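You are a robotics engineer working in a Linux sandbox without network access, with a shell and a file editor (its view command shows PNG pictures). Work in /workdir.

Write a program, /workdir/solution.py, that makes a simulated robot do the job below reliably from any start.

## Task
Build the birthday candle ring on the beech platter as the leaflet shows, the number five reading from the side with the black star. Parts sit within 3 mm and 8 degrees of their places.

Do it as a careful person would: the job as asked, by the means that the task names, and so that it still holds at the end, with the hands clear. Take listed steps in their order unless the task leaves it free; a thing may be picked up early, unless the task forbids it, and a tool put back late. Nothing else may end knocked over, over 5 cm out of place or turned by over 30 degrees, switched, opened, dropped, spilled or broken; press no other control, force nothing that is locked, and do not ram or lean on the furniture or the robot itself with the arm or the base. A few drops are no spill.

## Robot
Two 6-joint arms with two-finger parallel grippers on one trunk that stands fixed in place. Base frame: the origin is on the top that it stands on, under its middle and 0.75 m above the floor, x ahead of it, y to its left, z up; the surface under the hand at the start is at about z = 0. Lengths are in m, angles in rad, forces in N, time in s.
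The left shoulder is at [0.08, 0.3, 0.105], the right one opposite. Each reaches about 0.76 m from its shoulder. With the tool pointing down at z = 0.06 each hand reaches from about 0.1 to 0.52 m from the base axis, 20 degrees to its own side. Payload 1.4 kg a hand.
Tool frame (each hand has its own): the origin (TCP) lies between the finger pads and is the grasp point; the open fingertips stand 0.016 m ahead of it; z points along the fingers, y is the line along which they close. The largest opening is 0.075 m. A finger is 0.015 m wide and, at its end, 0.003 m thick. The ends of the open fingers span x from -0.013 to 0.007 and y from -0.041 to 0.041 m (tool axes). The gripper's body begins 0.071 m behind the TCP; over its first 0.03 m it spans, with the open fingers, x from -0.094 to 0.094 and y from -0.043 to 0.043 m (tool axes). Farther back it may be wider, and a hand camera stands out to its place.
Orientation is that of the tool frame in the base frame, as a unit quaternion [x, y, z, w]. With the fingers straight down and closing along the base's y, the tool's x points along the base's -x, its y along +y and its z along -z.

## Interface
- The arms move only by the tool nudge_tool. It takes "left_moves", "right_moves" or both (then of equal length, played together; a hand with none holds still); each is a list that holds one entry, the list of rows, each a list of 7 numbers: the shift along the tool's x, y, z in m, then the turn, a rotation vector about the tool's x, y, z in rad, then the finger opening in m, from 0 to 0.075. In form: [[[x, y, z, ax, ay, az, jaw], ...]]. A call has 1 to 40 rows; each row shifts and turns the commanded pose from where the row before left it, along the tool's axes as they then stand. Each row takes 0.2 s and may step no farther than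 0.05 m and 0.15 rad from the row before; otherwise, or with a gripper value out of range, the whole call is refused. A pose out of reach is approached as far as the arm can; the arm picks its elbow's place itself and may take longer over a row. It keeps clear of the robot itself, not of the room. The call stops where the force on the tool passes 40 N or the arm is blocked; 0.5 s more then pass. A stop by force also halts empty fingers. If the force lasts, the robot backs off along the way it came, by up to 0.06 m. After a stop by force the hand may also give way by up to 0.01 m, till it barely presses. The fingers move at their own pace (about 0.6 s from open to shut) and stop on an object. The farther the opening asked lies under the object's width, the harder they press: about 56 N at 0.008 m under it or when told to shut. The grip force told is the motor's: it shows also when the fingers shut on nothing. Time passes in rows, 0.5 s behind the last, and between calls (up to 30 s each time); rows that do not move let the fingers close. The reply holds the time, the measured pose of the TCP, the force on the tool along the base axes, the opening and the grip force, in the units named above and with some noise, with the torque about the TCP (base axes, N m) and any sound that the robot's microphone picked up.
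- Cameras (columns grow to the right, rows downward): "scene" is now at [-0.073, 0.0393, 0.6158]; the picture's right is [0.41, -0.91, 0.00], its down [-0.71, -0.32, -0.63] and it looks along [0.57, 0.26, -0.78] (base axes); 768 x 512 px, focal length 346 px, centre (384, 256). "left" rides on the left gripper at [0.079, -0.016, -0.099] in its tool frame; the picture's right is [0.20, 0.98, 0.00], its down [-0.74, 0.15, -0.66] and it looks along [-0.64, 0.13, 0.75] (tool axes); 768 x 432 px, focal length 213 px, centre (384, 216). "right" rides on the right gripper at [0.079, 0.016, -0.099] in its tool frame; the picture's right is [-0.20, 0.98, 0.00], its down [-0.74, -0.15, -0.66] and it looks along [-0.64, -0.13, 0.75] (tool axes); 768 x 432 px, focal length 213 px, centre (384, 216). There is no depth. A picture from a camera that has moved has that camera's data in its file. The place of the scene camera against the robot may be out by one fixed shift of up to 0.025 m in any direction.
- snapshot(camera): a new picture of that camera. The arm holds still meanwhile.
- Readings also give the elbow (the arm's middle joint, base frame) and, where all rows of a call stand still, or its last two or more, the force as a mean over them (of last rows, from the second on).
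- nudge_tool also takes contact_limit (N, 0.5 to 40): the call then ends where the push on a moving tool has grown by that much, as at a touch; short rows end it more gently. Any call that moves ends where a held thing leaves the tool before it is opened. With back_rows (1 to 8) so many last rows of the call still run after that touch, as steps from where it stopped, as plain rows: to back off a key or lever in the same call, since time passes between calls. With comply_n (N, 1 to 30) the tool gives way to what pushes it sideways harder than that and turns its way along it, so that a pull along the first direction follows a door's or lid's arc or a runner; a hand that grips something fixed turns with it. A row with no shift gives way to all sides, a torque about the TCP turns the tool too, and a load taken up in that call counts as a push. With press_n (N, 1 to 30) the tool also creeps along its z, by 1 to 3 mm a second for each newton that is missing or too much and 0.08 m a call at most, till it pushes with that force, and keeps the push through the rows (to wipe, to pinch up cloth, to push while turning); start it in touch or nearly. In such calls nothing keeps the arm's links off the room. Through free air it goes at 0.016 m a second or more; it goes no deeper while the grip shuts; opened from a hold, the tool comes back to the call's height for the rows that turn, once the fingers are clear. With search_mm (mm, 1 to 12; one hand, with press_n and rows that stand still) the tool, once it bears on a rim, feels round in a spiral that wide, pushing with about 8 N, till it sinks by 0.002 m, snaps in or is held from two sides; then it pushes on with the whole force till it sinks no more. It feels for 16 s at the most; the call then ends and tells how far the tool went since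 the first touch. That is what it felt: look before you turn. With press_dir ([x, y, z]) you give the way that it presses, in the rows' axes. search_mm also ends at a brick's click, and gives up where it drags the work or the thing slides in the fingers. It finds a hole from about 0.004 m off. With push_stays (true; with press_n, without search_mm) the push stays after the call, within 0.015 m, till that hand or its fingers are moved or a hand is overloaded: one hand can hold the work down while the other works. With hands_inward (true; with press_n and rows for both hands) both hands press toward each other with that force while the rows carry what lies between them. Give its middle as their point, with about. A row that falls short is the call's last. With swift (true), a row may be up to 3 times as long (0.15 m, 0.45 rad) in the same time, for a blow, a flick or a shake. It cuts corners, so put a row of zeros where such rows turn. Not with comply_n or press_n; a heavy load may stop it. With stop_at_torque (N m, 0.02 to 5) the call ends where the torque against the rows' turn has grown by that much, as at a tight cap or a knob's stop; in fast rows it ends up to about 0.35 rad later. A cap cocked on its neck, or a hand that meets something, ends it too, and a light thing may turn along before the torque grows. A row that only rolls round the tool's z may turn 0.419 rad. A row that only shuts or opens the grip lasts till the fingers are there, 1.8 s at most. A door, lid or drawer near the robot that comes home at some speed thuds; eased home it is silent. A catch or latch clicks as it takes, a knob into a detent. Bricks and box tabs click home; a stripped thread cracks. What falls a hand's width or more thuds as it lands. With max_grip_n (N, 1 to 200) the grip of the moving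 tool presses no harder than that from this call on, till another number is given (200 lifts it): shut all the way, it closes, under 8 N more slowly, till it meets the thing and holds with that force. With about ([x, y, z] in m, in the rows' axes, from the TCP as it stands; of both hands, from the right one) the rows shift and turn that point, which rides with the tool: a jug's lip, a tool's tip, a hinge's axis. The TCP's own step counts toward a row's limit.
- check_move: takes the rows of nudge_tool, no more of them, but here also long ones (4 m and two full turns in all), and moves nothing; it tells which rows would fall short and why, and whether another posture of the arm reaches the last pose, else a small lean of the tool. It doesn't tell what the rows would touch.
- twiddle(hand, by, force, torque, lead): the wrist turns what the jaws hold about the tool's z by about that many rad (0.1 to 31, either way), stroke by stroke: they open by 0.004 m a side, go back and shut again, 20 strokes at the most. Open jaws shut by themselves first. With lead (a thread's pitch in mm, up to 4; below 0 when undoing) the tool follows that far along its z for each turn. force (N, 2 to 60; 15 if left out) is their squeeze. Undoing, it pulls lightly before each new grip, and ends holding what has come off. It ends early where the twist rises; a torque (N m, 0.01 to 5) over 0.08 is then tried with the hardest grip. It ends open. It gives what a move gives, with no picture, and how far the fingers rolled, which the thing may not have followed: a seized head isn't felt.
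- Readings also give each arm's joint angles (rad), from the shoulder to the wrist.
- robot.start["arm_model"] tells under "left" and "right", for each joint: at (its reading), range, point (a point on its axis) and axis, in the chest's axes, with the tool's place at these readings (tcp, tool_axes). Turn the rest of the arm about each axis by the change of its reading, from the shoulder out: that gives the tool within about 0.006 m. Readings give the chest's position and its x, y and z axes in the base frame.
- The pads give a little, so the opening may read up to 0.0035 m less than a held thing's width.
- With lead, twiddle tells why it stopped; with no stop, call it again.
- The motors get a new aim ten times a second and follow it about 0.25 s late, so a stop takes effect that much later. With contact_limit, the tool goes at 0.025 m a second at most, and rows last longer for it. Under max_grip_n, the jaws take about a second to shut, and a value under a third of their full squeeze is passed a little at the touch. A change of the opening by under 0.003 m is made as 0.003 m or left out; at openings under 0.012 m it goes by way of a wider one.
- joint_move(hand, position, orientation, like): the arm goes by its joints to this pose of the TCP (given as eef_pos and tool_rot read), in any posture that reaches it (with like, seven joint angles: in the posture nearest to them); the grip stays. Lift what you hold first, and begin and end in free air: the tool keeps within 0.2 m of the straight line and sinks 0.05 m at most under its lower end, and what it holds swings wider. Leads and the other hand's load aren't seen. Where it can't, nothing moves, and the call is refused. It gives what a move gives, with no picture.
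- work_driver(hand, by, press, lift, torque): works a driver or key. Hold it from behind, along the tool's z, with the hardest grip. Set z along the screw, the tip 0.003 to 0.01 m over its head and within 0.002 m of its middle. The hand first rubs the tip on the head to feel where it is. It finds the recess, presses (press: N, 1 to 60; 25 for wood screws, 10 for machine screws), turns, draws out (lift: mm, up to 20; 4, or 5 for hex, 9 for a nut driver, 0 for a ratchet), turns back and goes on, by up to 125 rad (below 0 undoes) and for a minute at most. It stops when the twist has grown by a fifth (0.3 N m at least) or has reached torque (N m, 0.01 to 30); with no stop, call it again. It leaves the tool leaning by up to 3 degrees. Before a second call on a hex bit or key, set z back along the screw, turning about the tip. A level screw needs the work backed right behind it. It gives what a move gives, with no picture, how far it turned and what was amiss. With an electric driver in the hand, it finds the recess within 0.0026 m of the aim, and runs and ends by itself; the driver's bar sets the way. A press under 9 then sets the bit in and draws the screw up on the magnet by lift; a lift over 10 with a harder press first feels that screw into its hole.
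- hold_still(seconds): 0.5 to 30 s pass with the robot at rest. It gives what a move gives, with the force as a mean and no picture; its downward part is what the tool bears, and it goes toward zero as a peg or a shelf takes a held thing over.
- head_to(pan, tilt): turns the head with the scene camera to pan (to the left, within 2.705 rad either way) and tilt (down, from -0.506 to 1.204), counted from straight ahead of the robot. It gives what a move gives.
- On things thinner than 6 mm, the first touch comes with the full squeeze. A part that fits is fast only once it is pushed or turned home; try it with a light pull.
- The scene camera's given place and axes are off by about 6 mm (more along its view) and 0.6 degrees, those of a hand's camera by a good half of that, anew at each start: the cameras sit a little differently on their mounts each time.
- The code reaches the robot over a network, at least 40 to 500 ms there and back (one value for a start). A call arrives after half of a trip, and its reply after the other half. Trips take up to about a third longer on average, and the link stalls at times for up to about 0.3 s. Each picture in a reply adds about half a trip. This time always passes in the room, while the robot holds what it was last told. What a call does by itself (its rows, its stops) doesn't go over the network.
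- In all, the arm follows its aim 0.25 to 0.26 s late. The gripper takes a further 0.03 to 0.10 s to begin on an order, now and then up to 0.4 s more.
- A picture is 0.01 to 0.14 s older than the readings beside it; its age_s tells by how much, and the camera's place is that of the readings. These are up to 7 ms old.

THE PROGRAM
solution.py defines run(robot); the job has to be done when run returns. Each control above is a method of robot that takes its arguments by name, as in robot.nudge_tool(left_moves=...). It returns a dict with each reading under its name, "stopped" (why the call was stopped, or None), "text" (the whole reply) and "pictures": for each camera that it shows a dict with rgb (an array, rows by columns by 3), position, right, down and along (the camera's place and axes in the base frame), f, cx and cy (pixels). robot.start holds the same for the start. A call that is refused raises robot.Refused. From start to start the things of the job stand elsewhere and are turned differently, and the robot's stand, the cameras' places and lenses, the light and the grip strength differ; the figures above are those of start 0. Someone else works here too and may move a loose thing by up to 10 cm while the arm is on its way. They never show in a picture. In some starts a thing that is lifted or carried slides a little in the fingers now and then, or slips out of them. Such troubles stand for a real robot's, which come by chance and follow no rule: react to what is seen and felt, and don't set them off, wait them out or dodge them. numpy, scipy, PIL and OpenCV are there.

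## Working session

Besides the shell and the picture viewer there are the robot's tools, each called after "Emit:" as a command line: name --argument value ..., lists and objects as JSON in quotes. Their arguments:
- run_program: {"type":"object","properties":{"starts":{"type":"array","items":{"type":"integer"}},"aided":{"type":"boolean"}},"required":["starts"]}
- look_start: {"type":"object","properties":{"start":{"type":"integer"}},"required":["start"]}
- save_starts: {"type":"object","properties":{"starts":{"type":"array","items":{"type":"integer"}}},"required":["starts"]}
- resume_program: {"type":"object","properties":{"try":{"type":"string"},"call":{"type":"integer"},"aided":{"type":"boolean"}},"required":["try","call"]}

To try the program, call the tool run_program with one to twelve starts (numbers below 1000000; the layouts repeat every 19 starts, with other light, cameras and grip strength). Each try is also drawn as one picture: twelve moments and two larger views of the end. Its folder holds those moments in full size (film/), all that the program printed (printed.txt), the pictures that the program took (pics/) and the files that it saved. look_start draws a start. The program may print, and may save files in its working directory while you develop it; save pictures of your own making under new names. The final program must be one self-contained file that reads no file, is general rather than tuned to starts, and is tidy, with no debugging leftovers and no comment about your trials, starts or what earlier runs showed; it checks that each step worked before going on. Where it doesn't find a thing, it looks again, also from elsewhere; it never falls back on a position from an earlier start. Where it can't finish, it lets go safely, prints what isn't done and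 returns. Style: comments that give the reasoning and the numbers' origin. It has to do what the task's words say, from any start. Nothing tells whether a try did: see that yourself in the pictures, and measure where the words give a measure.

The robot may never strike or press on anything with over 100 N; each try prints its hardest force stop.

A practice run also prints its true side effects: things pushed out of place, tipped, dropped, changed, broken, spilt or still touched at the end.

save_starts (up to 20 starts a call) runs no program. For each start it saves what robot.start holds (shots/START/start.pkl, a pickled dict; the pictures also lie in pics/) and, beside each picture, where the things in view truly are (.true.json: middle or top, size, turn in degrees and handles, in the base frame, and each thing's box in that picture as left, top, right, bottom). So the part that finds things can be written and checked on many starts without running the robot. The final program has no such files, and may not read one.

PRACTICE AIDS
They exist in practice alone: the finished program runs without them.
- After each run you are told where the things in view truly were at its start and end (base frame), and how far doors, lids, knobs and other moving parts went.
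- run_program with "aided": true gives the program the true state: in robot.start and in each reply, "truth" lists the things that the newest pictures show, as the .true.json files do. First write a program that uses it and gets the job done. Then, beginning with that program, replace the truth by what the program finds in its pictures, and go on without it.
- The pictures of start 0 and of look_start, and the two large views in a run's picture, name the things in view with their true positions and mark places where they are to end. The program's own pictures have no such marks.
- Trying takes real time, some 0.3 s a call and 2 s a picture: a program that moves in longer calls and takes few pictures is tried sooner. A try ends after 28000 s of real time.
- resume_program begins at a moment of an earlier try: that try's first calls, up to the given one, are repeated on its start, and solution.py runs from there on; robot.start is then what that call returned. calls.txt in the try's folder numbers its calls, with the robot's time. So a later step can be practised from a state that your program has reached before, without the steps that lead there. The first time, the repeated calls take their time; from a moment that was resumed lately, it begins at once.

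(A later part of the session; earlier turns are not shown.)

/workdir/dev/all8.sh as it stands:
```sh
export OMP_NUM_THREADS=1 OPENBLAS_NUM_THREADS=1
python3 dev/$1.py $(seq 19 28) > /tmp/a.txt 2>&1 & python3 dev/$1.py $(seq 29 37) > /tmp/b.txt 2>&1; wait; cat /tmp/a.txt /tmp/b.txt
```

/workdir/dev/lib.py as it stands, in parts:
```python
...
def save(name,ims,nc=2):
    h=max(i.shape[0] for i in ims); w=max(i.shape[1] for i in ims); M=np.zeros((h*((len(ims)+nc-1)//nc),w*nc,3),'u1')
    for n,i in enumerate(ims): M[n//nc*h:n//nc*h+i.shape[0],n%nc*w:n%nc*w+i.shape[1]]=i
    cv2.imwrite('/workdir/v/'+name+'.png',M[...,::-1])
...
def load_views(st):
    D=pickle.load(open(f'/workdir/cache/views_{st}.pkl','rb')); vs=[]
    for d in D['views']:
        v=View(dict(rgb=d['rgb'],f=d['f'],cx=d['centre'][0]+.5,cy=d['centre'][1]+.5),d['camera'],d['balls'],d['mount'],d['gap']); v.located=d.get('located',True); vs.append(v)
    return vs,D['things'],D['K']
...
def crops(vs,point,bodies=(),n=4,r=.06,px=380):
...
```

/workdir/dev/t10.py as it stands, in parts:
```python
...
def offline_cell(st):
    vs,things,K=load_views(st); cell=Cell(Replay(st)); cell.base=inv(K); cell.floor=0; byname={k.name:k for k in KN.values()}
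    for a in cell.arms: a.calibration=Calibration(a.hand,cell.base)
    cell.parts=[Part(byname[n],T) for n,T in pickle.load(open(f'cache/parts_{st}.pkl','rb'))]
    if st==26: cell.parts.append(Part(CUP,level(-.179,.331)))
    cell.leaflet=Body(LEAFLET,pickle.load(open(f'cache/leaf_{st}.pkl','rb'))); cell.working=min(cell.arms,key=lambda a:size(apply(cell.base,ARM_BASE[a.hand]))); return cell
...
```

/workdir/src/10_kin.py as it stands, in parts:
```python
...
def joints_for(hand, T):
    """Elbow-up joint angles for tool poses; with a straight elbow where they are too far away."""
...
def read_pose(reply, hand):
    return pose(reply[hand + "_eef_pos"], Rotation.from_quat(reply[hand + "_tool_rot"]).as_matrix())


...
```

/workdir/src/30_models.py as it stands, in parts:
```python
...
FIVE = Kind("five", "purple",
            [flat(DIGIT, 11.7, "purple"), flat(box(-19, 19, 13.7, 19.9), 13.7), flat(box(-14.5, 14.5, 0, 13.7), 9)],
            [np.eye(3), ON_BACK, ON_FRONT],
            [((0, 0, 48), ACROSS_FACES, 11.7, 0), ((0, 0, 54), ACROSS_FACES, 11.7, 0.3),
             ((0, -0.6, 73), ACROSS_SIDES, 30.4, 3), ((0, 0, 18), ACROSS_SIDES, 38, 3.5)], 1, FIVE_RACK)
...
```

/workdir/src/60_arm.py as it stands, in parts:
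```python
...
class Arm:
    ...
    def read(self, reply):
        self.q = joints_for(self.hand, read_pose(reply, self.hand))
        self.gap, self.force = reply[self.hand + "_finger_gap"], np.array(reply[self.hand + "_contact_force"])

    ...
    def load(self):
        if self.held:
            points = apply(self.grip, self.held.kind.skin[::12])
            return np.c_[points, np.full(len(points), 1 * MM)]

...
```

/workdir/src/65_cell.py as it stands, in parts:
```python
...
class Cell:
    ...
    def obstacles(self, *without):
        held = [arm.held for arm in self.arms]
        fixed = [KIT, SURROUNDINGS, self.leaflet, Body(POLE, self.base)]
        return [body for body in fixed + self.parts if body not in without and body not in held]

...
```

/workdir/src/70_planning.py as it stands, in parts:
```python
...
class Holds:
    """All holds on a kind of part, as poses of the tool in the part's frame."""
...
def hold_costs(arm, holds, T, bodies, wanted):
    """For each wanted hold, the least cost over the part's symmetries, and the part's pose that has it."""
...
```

View /workdir/start0/pics/000_scene.png

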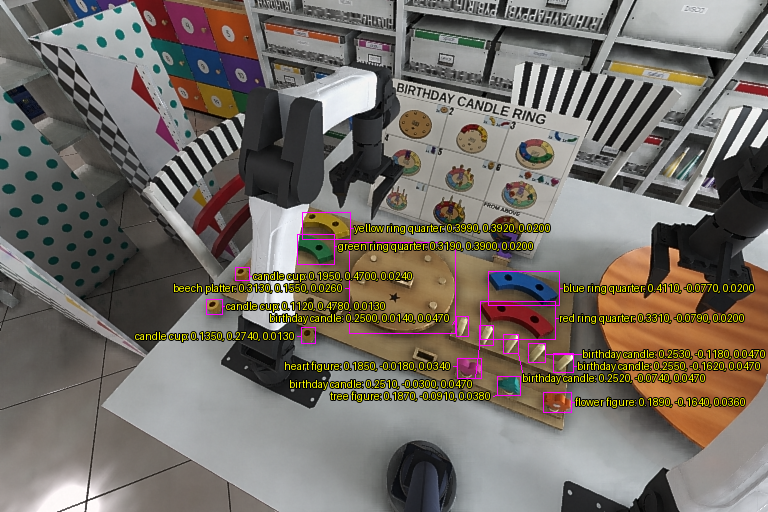

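```bash
sleep 500; cat /tmp/a.txt /tmp/b.txt
```

```text
19 redL1.4 yelL1.4 bluL2.1 greL1.4 fiv:NONE cupL0.7 cupL0.7 cupL0.7 cupL1.5 cupL1.8 floL1.2 treL1.0 heaL0.9 canL0.8 canL0.8 canL0.8 canL0.8 canL1.3 53
20 redL1.4 yelL2.0 bluL1.4 greL1.4 fivL1.6 cupL0.7 cupL0.7 cupL0.7 cupL1.0 cupL4.1 floL0.9 treL1.0 heaL1.0 canL0.8 canL0.8 canL0.8 canL0.8 canL0.8 35
21 redL1.3 yelL1.4 bluL1.4 greL1.4 fivL1.5 cupL0.7 cupL0.7 cupL0.7 cupL0.7 cupL0.7 floL1.0 treL1.0 heaL0.9 canL0.8 canL0.8 canL0.8 canL0.8 canL0.8 41
22 redL1.4 yelL1.4 bluL1.4 greL1.4 fivL1.3 cupL0.7 cupL0.7 cupL4.2 cupL9.9>top cupL4.1 cupL11.9>top cupL4.3 floL0.9 treL1.0 heaL0.9 canL0.8 canL0.8 canL0.8 canL0.8 canL0.8 39
23 redL1.4 yelL1.4 bluL1.9 greL1.3 fivL1.3 cupL0.7 cupL0.7 cupL0.7 cupL0.7 cupL0.7 floL1.1 treL1.0 heaL0.9 canL0.8 canL0.8 canL0.8 canL0.8 canL0.8 33
24 redL1.3 yelL1.9 bluL1.4 greL1.3 fivL1.5 cupL0.7 cupL0.7 cupL0.8 cupL4.1 cupL4.1 floL0.9 treL1.0 heaL0.9 canL0.8 canL0.8 canL0.8 canL0.8 canL0.8 29
25 redL1.4 yelL1.4 bluL1.4 greL1.4 fivL1.5 cupL0.7 cupL0.7 cupL0.7 cupL0.7 cupL10.9>top cupL4.1 floL0.9 treL1.0 heaL0.9 canL0.8 canL0.8 canL0.8 canL0.8 canL0.8 38
26 redL2.6 yelL1.6 bluR3.0 greL2.0 fivL1.4 cupL0.7 cupL1.3 cupL1.3 cupL10.4>top cupL4.3 cupL10.2>top cupL4.1 floR1.6 treR1.0 heaR1.2 canL1.3 canL0.8 canL1.3 canR1.3 canR0.8 38
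27 redL1.3 yelL2.0 bluL1.4 greL1.3 fivL1.5 cupL0.7 cupL0.7 cupL0.7 cupL1.4 cupL4.1 floL0.9 treL1.0 heaL0.9 canL0.8 canL0.8 canL0.8 canL0.8 canL0.8 29
28 redL1.4 yelL1.4 bluL1.5 greL1.4 fivL1.3 cupL0.7 cupL0.7 cupL0.7 cupL0.7 cupL0.7 floL0.9 treL1.0 heaL0.9 canL0.8 canL0.8 canL0.8 canL0.8 canL0.8 35
29 redL1.4 yelL1.5 bluL1.4 greL1.4 fivL1.3 cupL0.7 cupL0.7 cupL0.7 cupL4.1 cupL4.1 floL0.9 treL1.0 heaL1.1 canL0.8 canL0.8 canL0.8 canL0.8 canL0.8 44
30 redL1.4 yelL2.0 bluL1.2 greL1.3 fivL1.5 cupL0.7 cupL0.7 cupL0.7 cupL0.8 cupL1.1 floL0.9 treL1.0 heaL0.9 canL0.8 canL0.8 canL0.8 canL0.8 canL0.8 38
31 redL1.4 yelL1.5 bluL1.5 greL1.5 fivL1.4 cupL0.7 cupL0.7 cupL0.7 cupL0.7 cupL0.7 floL0.9 treL1.0 heaL0.9 canL0.8 canL0.8 canL0.8 canL0.8 canL0.8 42
32 redL1.4 yelL1.5 bluL1.4 greL1.4 fivL1.4 cupL0.7 cupL0.7 cupL0.7 cupL0.7 cupL6.2 floL1.4 treL1.0 heaL0.9 canL0.8 canL0.8 canL0.8 canL0.8 canL0.8 34
33 redL1.4 yelL2.0 bluL1.9 greL1.4 fivL1.6 cupL0.7 cupL0.7 cupL0.7 cupL0.7 cupL6.0 floL0.9 treL1.0 heaL0.9 canL0.8 canL0.8 canL0.8 canL0.8 canL0.8 26
34 redL1.4 yelL2.0 bluL1.4 greL1.3 fivL1.5 cupL0.7 cupL0.7 cupL0.7 cupL0.7 cupL0.8 floL0.9 treL1.0 heaL0.9 canL0.8 canL0.8 canL0.8 canL0.8 canL0.8 31
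35 redL2.0 yelL1.4 bluL1.4 greL1.3 fivL1.3 cupL0.7 cupL0.7 cupL0.9 cupL4.1 cupL11.9>top cupL4.3 floL0.9 treL1.0 heaL0.9 canL0.8 canL0.8 canL0.8 canL0.8 canL0.8 36
36 redL1.3 yelL1.5 bluL1.8 greL1.4 fivL1.7 cupL0.7 cupL0.7 cupL0.7 cupL0.7 cupL0.7 floL0.9 treL1.0 heaL0.9 canL0.8 canL0.8 canL0.8 canL0.8 canL0.8 37
37 redL1.4 yelL1.3 bluL1.4 greL1.3 fivL1.3 cupL0.7 cupL0.7 cupL0.7 cupL0.7 cupL0.7 floL0.9 treL1.0 heaL0.9 canL0.8 canL0.8 canL0.8 canL0.8 canL0.8 37
```

```bash
cd /workdir
cat > dev/t11.py <<'E'
exec(open('/workdir/dev/t10.py').read().split("if __name__")[0])
st=19; cell=offline_cell(st); vs,things,K=load_views(st)
p=[p for p in cell.parts if p.kind is FIVE][0]; print(p.pose*[1,1,1,1e3]); print(cell.leaflet.pose*[1,1,1,1e3]); print(cell.base*[1,1,1,1e3])
print([t for t in things if 'five' in t['name']])
save('five0',crops(vs,p.middle,[p],n=6,r=.09),3)
H=Holds(FIVE)
for arm in cell.arms:
  for name,b in (('all',cell.obstacles(p)),('noleaf',cell.obstacles(p,cell.leaflet)),('none',[])):
    c,_=hold_costs(arm,H,p.pose,b,np.ones(len(H.tools),bool)); print(arm.hand,name,np.isfinite(c).sum(),c.min())
E
python3 dev/t11.py
```

```text
[[  -0.55   -0.03    0.84  144.02]
 [   0.01   -1.     -0.02 -182.73]
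 [   0.84    0.      0.55    2.73]
 [   0.      0.      0.   1000.  ]]
[[   0.87    0.05    0.5   196.5 ]
 [  -0.04    1.     -0.02  -39.  ]
 [  -0.5     0.      0.87    0.  ]
 [   0.      0.      0.   1000.  ]]
[[   1.      0.02    0.   -315.66]
 [  -0.02    1.      0.   -149.51]
 [   0.      0.      1.     -0.  ]
 [   0.      0.      0.   1000.  ]]
[{'name': 'number five', 'centre': [0.493, -0.024, 0.025], 'size': [0.038, 0.014, 0.078], 'yaw': 89.0, 'tilt': 57, 'foot_top_z': [-0.002, 0.052], 'kit': array([ 0.18, -0.18,  0.03])}]
left all 9 0.42924926057686935
left noleaf 16 0.42924926057686935
left none 25 0.42924926057686935
right all 15 0.23404994382050098
right noleaf 26 0.23404994382050098
right none 32 0.23404994382050098
```

View /workdir/v/five0.png

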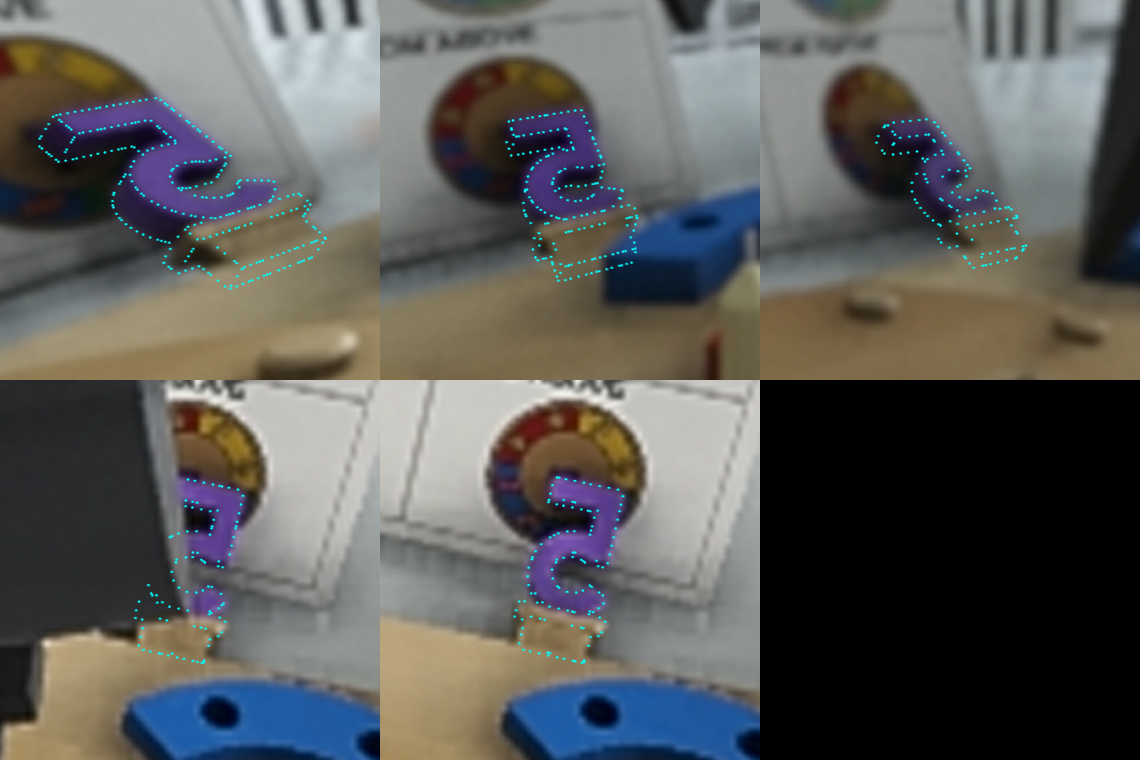

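```bash
cd /workdir; ls runs; ls runs/007*; cat > /tmp/j.py <<'E'
exec(open('/workdir/dev/lib.py').read())
np.set_printoptions(precision=4,suppress=True,linewidth=170)
D=pickle.load(open(glob.glob('/workdir/runs/005_start2/log.pkl')[0],'rb'))
L=[l for l in D['log'] if 'left_eef_pos' in l]
print(L[0].keys())
for k in ('right_eef_pos','right_tool_rot','right_joint angles','right_elbow'):
    A=np.array([l[k] for l in L]); print(k,A.std(0)*1e3, A[3])
print(L[3]['text'])
E=[]
for l in L:
    q=joints_for('left',read_pose(l,'left')); print(q,np.array(l['left_joint angles'])) if len(E)<4 else 0; E.append(np.r_[q,l['left_joint angles']])
E
python3 /tmp/j.py
```

```text
002_start1
003_start7
004_start7
005_start2
005_start9
006_start7
007_start12
007_start2
008_start19
008_start20
009_start21
009_start22
009_start23
009_start24
009_start25
009_start26
009_start27
009_start28
009_start29
010_start30
010_start31
010_start32
010_start33
010_start34
010_start35
010_start36
010_start37
runs/007_start12:
calls.txt
film
film.png
out.txt
pics
printed.txt
solution.py

runs/007_start2:
calls.txt
film
film.png
out.txt
pics
printed.txt
solution.py
dict_keys(['stopped', 'text', 'time_s', 'left_eef_pos', 'left_tool_rot', 'left_contact_force', 'left_torque', 'left_finger_gap', 'left_gripper_force', 'left_joint angles', 'left_elbow', 'right_eef_pos', 'right_tool_rot', 'right_contact_force', 'right_torque', 'right_finger_gap', 'right_gripper_force', 'right_joint angles', 'right_elbow', 'chest position', 'chest axes', 'head pan, tilt', 'truth', 'arm_model', 'taken', 'cam', 'pic', 'cmd'])
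right_eef_pos [0.0462 0.0626 0.0324] [ 0.3992 -0.2974  0.1313]
right_tool_rot [0.     0.     0.4397 0.    ] [0.005 1.    0.002 0.003]
right_joint angles [0.     0.     0.     0.     0.     0.4397 0.    ] [0.003 0.435 0.    1.269 1.433 1.566 0.014]
right_elbow [0. 0. 0.] [ 0.1908 -0.3001  0.345 ]
taken
[-0.0035  0.4335  1.2674  1.4386 -0.006   0.0075] [0.003 0.435 0.    1.265 1.44  1.566 0.007]
[-0.0037  0.4336  1.2669  1.4391 -0.006   0.0077] [0.003 0.435 0.    1.265 1.44  1.566 0.007]
[-0.0037  0.4336  1.2669  1.4391 -0.006   0.0077] [0.003 0.435 0.    1.265 1.44  1.566 0.007]
[-0.0037  0.4336  1.2669  1.4391 -0.006   0.0077] [0.003 0.435 0.    1.265 1.44  1.566 0.007]
```

```bash
cd /workdir; head -c 3500 runs/007_start2/out.txt; tail -n 5 runs/007_start2/calls.txt | cut -c1-300; cat > /tmp/j.py <<'E'
exec(open('/workdir/dev/lib.py').read())
np.set_printoptions(precision=4,suppress=True,linewidth=170)
D=pickle.load(open(glob.glob('/workdir/runs/005_start2/log.pkl')[0],'rb'))
print(len(D['moves']),type(D['moves'][0]))
for m in D['moves'][:12]:
    if isinstance(m,dict): print(m.get('right_eef_pos'),m.get('right_tool_rot'),m.get('right_joint angles'))
    else: print(str(m)[:300])
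E
python3 /tmp/j.py
```

```text
go t 1.6 err [ 0.1 -1.1  0.5] [-0.1  0.1  0.1] vs cmd [ 0.1 -1.1  0.5] [-0.1  0.1  0.1] [4.9, 0.1, 1.1] None None
still t 2.6 err [-0.5 -1.5  0.4] [-0.2  0.1 -0. ] vs cmd [-0.5 -1.5  0.4] [-0.2  0.1 -0. ] [2.8, 0.8, 1.9] [3.31, 0.7, 1.06] None
fix t 3.5 err [-0.4  0.2  0.3] [-0.1  0.1 -0. ] vs cmd [-0.9 -1.3  0.7] [-0.1  0.1 -0. ] [0.9, -0.8, -1.0] None None
fix t 4.3 err [-0.4  0.3  0.3] [-0.1  0.1 -0. ] vs cmd [-1.3 -1.   1. ] [-0.1  0.1 -0. ] [0.7, -0.3, 0.9] None None
fix t 5.1 err [ 0.2 -0.1 -0.1] [-0.1 -0.1 -0. ] vs cmd [-1.1 -1.1  0.9] [-0.1 -0.1 -0. ] [0.1, -0.3, 2.1] None None
fix t 5.9 err [ 0.1 -0.1 -0.1] [-0.1 -0.1 -0. ] vs cmd [-1.  -1.2  0.8] [-0.1 -0.1 -0. ] [1.3, 0.2, 1.2] None None
fix t 6.7 err [ 0.1 -0.1 -0.2] [-0.1 -0.1 -0. ] vs cmd [-0.9 -1.3  0.6] [-0.1 -0.1 -0. ] [1.4, 0.3, 1.1] None None
down3 t 7.6 err [ 1.3 -0.2  0.4] [-0.1 -0.1 -0.1] vs cmd [ 0.3 -1.4  1.2] [-0.1 -0.1 -0.1] [0.1, 0.5, 2.3] None None
down3 t 8.4 err [0.9 0.7 0.6] [-0.1 -0.1 -0. ] vs cmd [-0.1 -0.5  1.4] [-0.1 -0.1 -0. ] [-0.8, -1.3, 2.0] None None
down3 t 9.2 err [0.9 0.4 0. ] [-0.1 -0.1 -0.1] vs cmd [-0.1 -0.8  0.8] [-0.1 -0.1 -0.1] [0.9, 0.0, 1.7] None None
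down3 t 10.0 err [ 0.5  1.  -0.6] [-0.1 -0.1 -0. ] vs cmd [-0.5 -0.2  0.2] [-0.1 -0.1 -0. ] [-0.3, -0.8, 1.3] None None
down3 t 10.8 err [ 0.9  0.5 -0.6] [-0.1  0.  -0.1] vs cmd [-0.1 -0.7  0.2] [-0.1  0.  -0.1] [-0.9, 0.2, 1.1] None None
down3 t 11.7 err [0.9 0.7 0.1] [-0.1  0.  -0.1] vs cmd [-0.1 -0.5  0.9] [-0.1  0.  -0.1] [0.4, -0.7, 1.8] None None
side[0.001, 0, 0] t 12.5 err [-0.6  0.9 -0.7] [-0.2  0.1 -0. ] vs cmd [-1.6 -0.3  0.1] [-0.2  0.1 -0. ] [-2.8, -1.0, -1.0] None None
side[0.001, 0, 0] t 13.3 err [-0.8  0.6 -0.8] [-0.2  0.2 -0.1] vs cmd [-1.8 -0.6 -0. ] [-0.2  0.2 -0.1] [-2.6, 0.4, -1.9] None None
side[-0.001, 0, 0] t 14.1 err [ 0.2  0.6 -0.7] [-0.2  0.2 -0.3] vs cmd [-0.8 -0.6  0.1] [-0.2  0.2 -0.3] [-0.3, -0.2, 1.5] None None
side[-0.001, 0, 0] t 15.0 err [ 0.2  0.7 -0.7] [-0.2  0.2 -0.1] vs cmd [-0.8 -0.5  0.1] [-0.2  0.2 -0.1] [3.8, 0.0, 0.6] None None
side[0, 0.001, 0] t 15.8 err [ 0.2  0.2 -0.7] [-0.2  0.2 -0. ] vs cmd [-0.8 -1.   0.1] [-0.2  0.2 -0. ] [2.6, -0.7, 1.2] None None
side[0, 0.001, 0] t 16.6 err [ 0.2  0.2 -0.7] [-0.1  0.  -0. ] vs cmd [-0.8 -1.   0.1] [-0.1  0.  -0. ] [2.6, -1.1, 1.4] None None
side[0, -0.001, 0] t 17.4 err [ 0.4  0.9 -0.4] [-0.1 -0.1 -0.2] vs cmd [-0.6 -0.3  0.4] [-0.1 -0.1 -0.2] [1.3, 1.4, 0.5] None None
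side[0, -0.001, 0] t 18.2 err [ 0.2  1.7 -0.1] [-0.1  0.  -0.3] vs cmd [-0.8  0.5  0.7] [-0.1  0.  -0.3] [-0.5, 2.0, -0.9] None None
jm 19.1 [ 0.3  0.2 -0.2] [-0.1  0.  -0.4]
go t 21.3 err [-1.7  0.6 -0.1] [-0.2  0.2 -0.5] vs cmd [-1.7  0.6 -0.1] [-0.2  0.2 -0.5] [-2.0, -0.8, -0.8] None None
still t 22.3 err [-1.4  0.7 -0.1] [-0.2  0.3 -0.4] vs cmd [-1.4  0.7 -0.1] [-0.2  0.3 -0.4] [-0.9, -0.8, 0.0] [-2.0, -0.68, -0.58] None
fix t 23.1 err [-0.1  0.1  0. ] [-0.1  0.2 -0.4] vs cmd [-1.5  0.8 -0.1] [-0.1  0.2 -0.4] [-4.7, -0.2, -1.5] None None
fix t 23.9 err [-0.1  0.1  0. ] [-0.1  0.2 -0.4] vs cmd [-1.6  0.9 -0.1] [-0.1  0.2 -0.4] [-4.5, -0.9, -0.7] None None
fix t 24.8 err [ 0.  -0.6  0.5] [-0.1  0.2 -0.2] vs cmd [-1.6  0.3  0.4] [-0.1  0.2 -0.2] [-2.2, -0.8, -0.4] None None
fix t 25.6 err [ 0.9 -0.3  0.3] [-0.1  0.1 -0.2] vs cmd [-0.7 -0.   0.7] [-0.1  0.1 -0.2] [-4.3, -0.6, -1.5] None None
fix t 26.4 err [ 0.1  0.  -0.7] [-0.2  0.2 -0.1] vs cmd [-0.6 -0.   0. ] [-0.2  0.2 -0.1] [2.6, 1.1, 1.8] None None
down3 t 27.2 err [-0.4 -0.6 -0.491 90.0 s nudge_tool
92 90.9 s nudge_tool
93 93.5 s nudge_tool
94 94.3 s nudge_tool
95 95.1 s nudge_tool
40 <class 'tuple'>
('left', array([-0.0035,  0.4335,  1.2674,  1.4386, -0.006 ,  0.0075]), array([-0.0035,  0.4335,  1.2674,  1.4386, -0.006 ,  0.0075]), array([[-1.    , -0.004 ,  0.002 ,  0.3981],
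       [-0.004 ,  1.    , -0.006 ,  0.2974],
       [-0.002 , -0.006 , -1.    ,  0.132 ],
       [ 0.    ,  0.    ,  0. 
('left', array([-0.0035,  0.4335,  1.2674,  1.4386, -0.006 ,  0.0075]), array([-0.0035,  0.4335,  1.2674,  1.4386, -0.006 ,  0.0075]), array([[-1.    , -0.004 ,  0.002 ,  0.3981],
       [-0.004 ,  1.    , -0.006 ,  0.2974],
       [-0.002 , -0.006 , -1.    ,  0.132 ],
       [ 0.    ,  0.    ,  0. 
('left', array([-0.0035,  0.4335,  1.2674,  1.4386, -0.006 ,  0.0075]), array([-0.0035,  0.4335,  1.2674,  1.4386, -0.006 ,  0.0075]), array([[-1.    , -0.004 ,  0.002 ,  0.3981],
       [-0.004 ,  1.    , -0.006 ,  0.2974],
       [-0.002 , -0.006 , -1.    ,  0.132 ],
       [ 0.    ,  0.    ,  0. 
('left', array([-0.0035,  0.4335,  1.2674,  1.4386, -0.006 ,  0.0075]), array([-0.0035,  0.4335,  1.2674,  1.4386, -0.006 ,  0.0075]), array([[-1.    , -0.004 ,  0.002 ,  0.3981],
       [-0.004 ,  1.    , -0.006 ,  0.2974],
       [-0.002 , -0.006 , -1.    ,  0.132 ],
       [ 0.    ,  0.    ,  0. 
('left', array([-0.0035,  0.4335,  1.2674,  1.4386, -0.006 ,  0.0075]), array([-0.5535,  0.167 ,  1.6248,  1.4078,  0.0378, -1.2138]), array([[ 0.1911,  0.9809, -0.0353,  0.3289],
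       [ 0.9801, -0.1887,  0.0616,  0.1891],
       [ 0.0538, -0.0463, -0.9975,  0.1325],
       [ 0.    ,  0.    ,  0. 
('left', array([-0.5535,  0.167 ,  1.6248,  1.4078,  0.0378, -1.2138]), array([ 0.8785, -0.3349,  2.0595,  1.188 ,  0.1114,  0.5842]), array([[-0.0925, -0.9941,  0.057 ,  0.1941],
       [-0.9649,  0.1036,  0.2415,  0.4523],
       [-0.246 , -0.0327, -0.9687,  0.1333],
       [ 0.    ,  0.    ,  0. 
('left', array([ 0.8785, -0.3349,  2.0595,  1.188 ,  0.1114,  0.5842]), array([ 0.4151,  0.1935,  1.6825,  1.3485, -0.2558,  0.8687]), array([[-0.2776, -0.9603,  0.0278,  0.3429],
       [-0.9303,  0.2614, -0.2574,  0.3424],
       [ 0.2399, -0.0973, -0.9659,  0.1251],
       [ 0.    ,  0.    ,  0. 
('left', array([ 0.4151,  0.1935,  1.6825,  1.3485, -0.2558,  0.8687]), array([ 0.8544,  0.2408,  1.5848,  1.2877, -0.016 , -0.1372]), array([[-0.7505, -0.6601,  0.0313,  0.2532],
       [-0.6602,  0.751 ,  0.0075,  0.5257],
       [-0.0285, -0.015 , -0.9995,  0.1183],
       [ 0.    ,  0.    ,  0. 
('left', array([ 0.8544,  0.2408,  1.5848,  1.2877, -0.016 , -0.1372]), array([ 0.348 ,  0.1336,  1.7651,  1.1266,  0.299 , -1.1027]), array([[-0.7413,  0.6712,  0.0001,  0.3248],
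       [ 0.6374,  0.704 ,  0.3133,  0.4873],
       [ 0.2102,  0.2323, -0.9497,  0.123 ],
       [ 0.    ,  0.    ,  0. 
('left', array([ 0.348 ,  0.1336,  1.7651,  1.1266,  0.299 , -1.1027]), array([ 0.516 , -0.1586,  1.9017,  1.3279,  0.0415,  0.0255]), array([[-0.8558, -0.5158,  0.0398,  0.2346],
       [-0.5123,  0.8557,  0.0732,  0.4064],
       [-0.0718,  0.0423, -0.9965,  0.1402],
       [ 0.    ,  0.    ,  0. 
('left', array([ 0.516 , -0.1586,  1.9017,  1.3279,  0.0415,  0.0255]), array([-0.2685, -0.0196,  1.7917,  1.3334,  0.2491,  1.2513]), array([[-0.5456, -0.8324,  0.0972,  0.3109],
       [-0.8032,  0.5525,  0.2227,  0.2313],
       [-0.2391,  0.0435, -0.97  ,  0.1345],
       [ 0.    ,  0.    ,  0. 
('left', array([-0.2685, -0.0196,  1.7917,  1.3334,  0.2491,  1.2513]), array([ 0.386 , -0.1317,  1.8612,  1.3768,  0.1708, -0.4336]), array([[-0.9985,  0.0432, -0.0343,  0.2331],
       [ 0.0364,  0.9834,  0.1779,  0.4219],
       [ 0.0414,  0.1764, -0.9834,  0.1525],
       [ 0.    ,  0.    ,  0. 
```

```bash
cd /workdir; tail -n 32 runs/007_start2/out.txt | cut -c1-260; tail -n 42 runs/007_start2/solution.py | cut -c1-220
```

```text
chest position: [-0.0001, 0.0001, 0.105]
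chest axes: [[1.0, 0.0, 0.0001], [0.0, 1.0, 0.0002], [-0.0001, -0.0002, 1.0]]
head pan, tilt: [0.545, 0.991]
stops so far: 1, the hardest at 46 N
still t 90.9 err [ 0.2  0.2 -2.8] [-0.   0.2  0. ] vs cmd [ 0.2  0.2 -2.8] [-0.   0.2  0. ] [4.8, 1.2, 14.3] [3.28, 1.17, 14.79] None
press25 t 93.5 err [-1.7 -1.1 -4.6] [-0.1  0.5 -0.2] vs cmd [-1.7 -1.1 -4.6] [-0.1  0.5 -0.2] [3.6, 0.6, 23.8] [3.25, 0.9, 24.11] None
time_s: 93.5
left_eef_pos: [0.264, 0.3944, 0.0426]
left_tool_rot: [-0.001, 1.0, 0.0, -0.012]
left_contact_force: [3.6, 0.6, 23.8]
left_mean force: [3.25, 0.9, 24.11]
left_torque: [-0.08, -0.09, -0.01]
left_finger_gap: 0.0
left_gripper_force: 0.1
left_joint angles: [-0.358, 0.052, 0.0, 2.11, 1.002, 1.58, -0.356]
left_elbow: [0.092, 0.312, 0.3691]
right_eef_pos: [0.3991, -0.2975, 0.1314]
right_tool_rot: [0.005, 1.0, 0.003, 0.003]
right_contact_force: [-0.2, -0.7, 0.5]
right_mean force: [-0.02, 0.09, 0.28]
right_torque: [-0.05, 0.01, -0.01]
right_finger_gap: 0.0752
right_gripper_force: 0.0
right_joint angles: [0.003, 0.435, 0.0, 1.269, 1.433, 1.567, 0.014]
right_elbow: [0.1911, -0.2999, 0.3451]
left joints allow a turn about the tool's z of: [1.745, -2.618]
chest position: [-0.0001, 0.0001, 0.105]
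chest axes: [[1.0, 0.0, 0.0002], [0.0, 1.0, 0.0003], [-0.0002, -0.0003, 1.0]]
head pan, tilt: [0.545, 0.991]
stops so far: 1, the hardest at 46 N
still t 94.3 err [-1.7 -1.1 -4.7] [-0.1  0.5 -0.2] vs cmd [-1.7 -1.1 -4.7] [-0.1  0.5 -0.2] [3.0, 0.4, 24.0] [3.44, 0.68, 25.23] None
up t 95.1 err [  0.1   0.4 -12. ] [ 0.1  0.1 -0. ] vs cmd [  0.1   0.4 -12. ] [ 0.1  0.1 -0. ] [0.8, -0.5, -1.7] None None
        T=read_pose(r,h); e=step_to(B,T); s.moves.append((h,qa,qb,T,r[h+'_joint angles'],r[h+'_contact_force']))
        print(len(s.log),h,B[:3,3].round(3),'err',np.round(e[:3]*1e3,1),np.round(e[3:]/DEG,1),r['stopped'],r[h+'_contact_force'],r[h+'_finger_gap'],np.round((joints_for(h,T)[0]-qb)*1e3,0),r.get('sound',''))
        if size(e[:3])>.008 or size(e[3:])>3*DEG: print('RESYNC',r['text']); s.C[h]=T
        if snap: s.snap(h)
        return r
    def snap(s,c):
        r=s.r.snapshot(camera=c); d=dict(s.last); d.update(r); d['cam']=c; d['pic']=d.pop('pictures')[c]; d['cmd']=dict(s.C); s.log.append(d); return d
    def save(s): pickle.dump(dict(start=s.start,log=s.log,moves=s.moves),open('log.pkl','wb'))
def run(robot):
    import io,contextlib
    with contextlib.redirect_stdout(open('out.txt','w')): go(robot)
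def go(robot):
    np.set_printoptions(precision=1,suppress=True,linewidth=170)
    h='left'; st=dict(C=read_pose(robot.start,h),jaw=.075)
    def send(Ts,goal,tag,**k):
        r=robot.nudge_tool(left_moves=[rows_along(Ts,st['jaw'])],**k); st['C']=Ts[-1]; T=read_pose(r,h); e=step_to(goal,T); c=step_to(Ts[-1],T)
        print(tag,'t',r['time_s'],'err',e[:3]*1e3,e[3:]/DEG,'vs cmd',c[:3]*1e3,c[3:]/DEG,r['left_contact_force'],r.get('left_mean force'),r['stopped'],flush=True); return T,r
    p=[t for t in robot.start['truth'] if 'platter' in t['name']][0]['centre']
    for B in (P([p[0]-.05,p[1]-.05,.1],-30),P([p[0]+.05,p[1]+.03,.09],20,10),P([p[0]-.06,p[1]+.06,.11],80,0)):
        T,r=send(straight(st['C'],B),B,'go')
        T,r=send([st['C']]*3,B,'still')
        for i in range(5):
            T,r=send([st['C'],nudged(st['C'],np.r_[step_to(T,B)[:3],0,0,0])],B,'fix')
        for i in range(6):
            B=shifted(B,[0,0,-.003]); T,r=send([st['C'],shifted(st['C'],[0,0,-.003])],B,'down3')
        for d in ([.001,0,0],[.001,0,0],[-.001,0,0],[-.001,0,0],[0,.001,0],[0,.001,0],[0,-.001,0],[0,-.001,0]):
            B=shifted(B,d); T,r=send([st['C'],shifted(st['C'],d)],B,'side%s'%d)
        r=robot.joint_move(hand=h,position=list(B[:3,3]),orientation=list(Rotation.from_matrix(B[:3,:3]).as_quat())); e=step_to(B,read_pose(r,h)); st['C']=B
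        print('jm',r['time_s'],e[:3]*1e3,e[3:]/DEG)
    print(r['text'])
    st['jaw']=0; B=P([p[0]-.045,p[1]+.03,.065],0); T,r=send(straight(st['C'],B)+[B]*3,B,'go')
    for i in range(14):
        B=shifted(B,[0,0,-.003]); T,r=send([st['C'],B],B,'push3')
        if r['stopped']: print(r['text']); break
    B=shifted(B,[0,0,.042]); T,r=send(straight(st['C'],B),B,'up')
    for cl in (3,8):
        D=shifted(B,[0,0,-.04]); T,r=send(straight(B,D,.004),D,'cl%d'%cl,contact_limit=cl); print(r['text'])
        st['C']=T; T,r=send([T,T],T,'still'); U=shifted(T,[0,0,.02]); T,r=send([st['C'],U],U,'up'); B=U
    D=shifted(B,[0,0,-.018]); T,r=send(straight(B,D,.004),D,'near')
    for n in (5,15,25):
        T,r=send([D]*11,D,'press%d'%n,press_n=n); print(r['text']); T,r=send([D]*2,D,'still')
    U=shifted(D,[0,0,.03]); send([D,U],U,'up')
```

```bash
cd /workdir; grep -E "^(push3|cl[38]|near|press|still|up)" runs/007_start2/out.txt | tail -n 26 | cut -c1-200; grep -vE "^(go|still|fix|down3|side|jm|push3|cl[38]|near|press|up|left|right|chest|head|time_s)" runs/007_start2/out.txt | sort | uniq -c | cut -c1-250
```

```text
push3 t 64.7 err [-0.6 -0.3  1.2] [0.  0.2 0.3] vs cmd [-0.6 -0.3  1.2] [0.  0.2 0.3] [-0.1, -0.4, 1.1] None None
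push3 t 65.5 err [0.2 0.  0.3] [0.  0.2 0.2] vs cmd [0.2 0.  0.3] [0.  0.2 0.2] [-0.9, 1.5, 1.8] None None
push3 t 66.3 err [-0.2 -0.1  0.6] [0.  0.3 0.2] vs cmd [-0.2 -0.1  0.6] [0.  0.3 0.2] [-2.7, -2.0, -0.1] None None
push3 t 67.2 err [0.  0.2 1. ] [0.  0.3 0.2] vs cmd [0.  0.2 1. ] [0.  0.3 0.2] [-0.8, 0.5, 2.2] None None
push3 t 68.0 err [-0.5  0.7  0.9] [0.  0.3 0.3] vs cmd [-0.5  0.7  0.9] [0.  0.3 0.3] [0.3, 0.2, 2.8] None None
push3 t 68.8 err [-0.5  0.3  3.4] [0.  0.2 0.2] vs cmd [-0.5  0.3  3.4] [0.  0.2 0.2] [4.1, 0.8, 13.1] None None
push3 t 69.6 err [-0.7 -0.2  6. ] [0.1 0.1 0.2] vs cmd [-0.7 -0.2  6. ] [0.1 0.1 0.2] [2.9, 1.4, 20.0] None None
push3 t 70.4 err [-2.6 -0.9  7.5] [-0.1  0.5  0.2] vs cmd [-2.6 -0.9  7.5] [-0.1  0.5  0.2] [3.5, 0.4, 24.9] None None
push3 t 71.3 err [-3.3 -1.1  8.1] [0.  0.8 0.1] vs cmd [-3.3 -1.1  8.1] [0.  0.8 0.1] [3.5, 1.8, 29.8] None None
push3 t 72.1 err [-3.8 -0.6 10.6] [0.1 0.8 0.2] vs cmd [-3.8 -0.6 10.6] [0.1 0.8 0.2] [1.7, -0.3, 36.7] None None
push3 t 73.0 err [-4.2 -1.  18.2] [0.2 0.7 0.3] vs cmd [-4.2 -1.  18.2] [0.2 0.7 0.3] [0.9, -0.3, 17.1] None stopped in row 1 (left hand): the force on the tool passed its limit at 46 N (the readings 
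up t 74.1 err [-3.7 -1.3 12.1] [0.1 1.  0.3] vs cmd [-3.7 -1.3 12.1] [0.1 1.  0.3] [-1.6, -0.9, -2.9] None None
cl3 t 77.0 err [-4.2 -1.  17.1] [0.1 0.9 0.2] vs cmd [-4.2 -1.  17.1] [0.1 0.9 0.2] [-0.3, -0.5, 1.8] None stopped in row 10 (left hand): the force on the tool changed by as much as was asked; the com
still t 77.8 err [0. 0. 0.] [0. 0. 0.] vs cmd [0. 0. 0.] [0. 0. 0.] [0.0, 0.4, 1.6] [0.41, -0.07, 1.87] None
up t 78.6 err [-1.2  0.  -1.9] [0.  0.1 0.1] vs cmd [-1.2  0.  -1.9] [0.  0.1 0.1] [2.9, 0.3, -0.8] None None
cl8 t 80.7 err [-0.1  0.5 20.1] [ 0.  -0.   0.1] vs cmd [-0.1  0.5 20.1] [ 0.  -0.   0.1] [-0.6, -1.3, 1.9] None stopped in row 7 (left hand): the force on the tool changed by as much as was asked; th
still t 81.5 err [0. 0. 0.] [0. 0. 0.] vs cmd [0. 0. 0.] [0. 0. 0.] [1.2, 0.0, 1.2] [-0.7, -0.62, 0.92] None
up t 82.3 err [ 0.7 -0.3 -1.7] [-0.   0.1 -0.1] vs cmd [ 0.7 -0.3 -1.7] [-0.   0.1 -0.1] [-2.8, -0.2, -2.5] None None
near t 84.0 err [0.6 0.1 0.1] [-0.   0.  -0.1] vs cmd [0.6 0.1 0.1] [-0.   0.  -0.1] [0.9, 0.2, 1.8] None None
press5 t 86.6 err [ 0.4  0.4 -2.4] [-0.   0.1  0. ] vs cmd [ 0.4  0.4 -2.4] [-0.   0.1  0. ] [-0.5, -0.5, 7.2] [-0.93, -0.7, 6.5] None
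still t 87.4 err [ 0.4  0.4 -2.4] [-0.   0.1  0. ] vs cmd [ 0.4  0.4 -2.4] [-0.   0.1  0. ] [-1.6, -1.2, 6.8] [-0.68, -0.84, 6.75] None
press15 t 90.0 err [ 0.2  0.2 -2.8] [-0.   0.1  0. ] vs cmd [ 0.2  0.2 -2.8] [-0.   0.1  0. ] [3.4, 0.7, 14.7] [2.92, 0.9, 15.44] None
still t 90.9 err [ 0.2  0.2 -2.8] [-0.   0.2  0. ] vs cmd [ 0.2  0.2 -2.8] [-0.   0.2  0. ] [4.8, 1.2, 14.3] [3.28, 1.17, 14.79] None
press25 t 93.5 err [-1.7 -1.1 -4.6] [-0.1  0.5 -0.2] vs cmd [-1.7 -1.1 -4.6] [-0.1  0.5 -0.2] [3.6, 0.6, 23.8] [3.25, 0.9, 24.11] None
still t 94.3 err [-1.7 -1.1 -4.7] [-0.1  0.5 -0.2] vs cmd [-1.7 -1.1 -4.7] [-0.1  0.5 -0.2] [3.0, 0.4, 24.0] [3.44, 0.68, 25.23] None
up t 95.1 err [  0.1   0.4 -12. ] [ 0.1  0.1 -0. ] vs cmd [  0.1   0.4 -12. ] [ 0.1  0.1 -0. ] [0.8, -0.5, -1.7] None None
      1 stopped in row 1 (left hand): the force on the tool passed its limit at 46 N (the readings are from after the stop); the commanded pose is now the measured one
      1 stopped in row 10 (left hand): the force on the tool changed by as much as was asked; the commanded pose now lies on the row's line, as far along as the tool got
      1 stopped in row 7 (left hand): the force on the tool changed by as much as was asked; the commanded pose now lies on the row's line, as far along as the tool got
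      6 stops so far: 1, the hardest at 46 N
```

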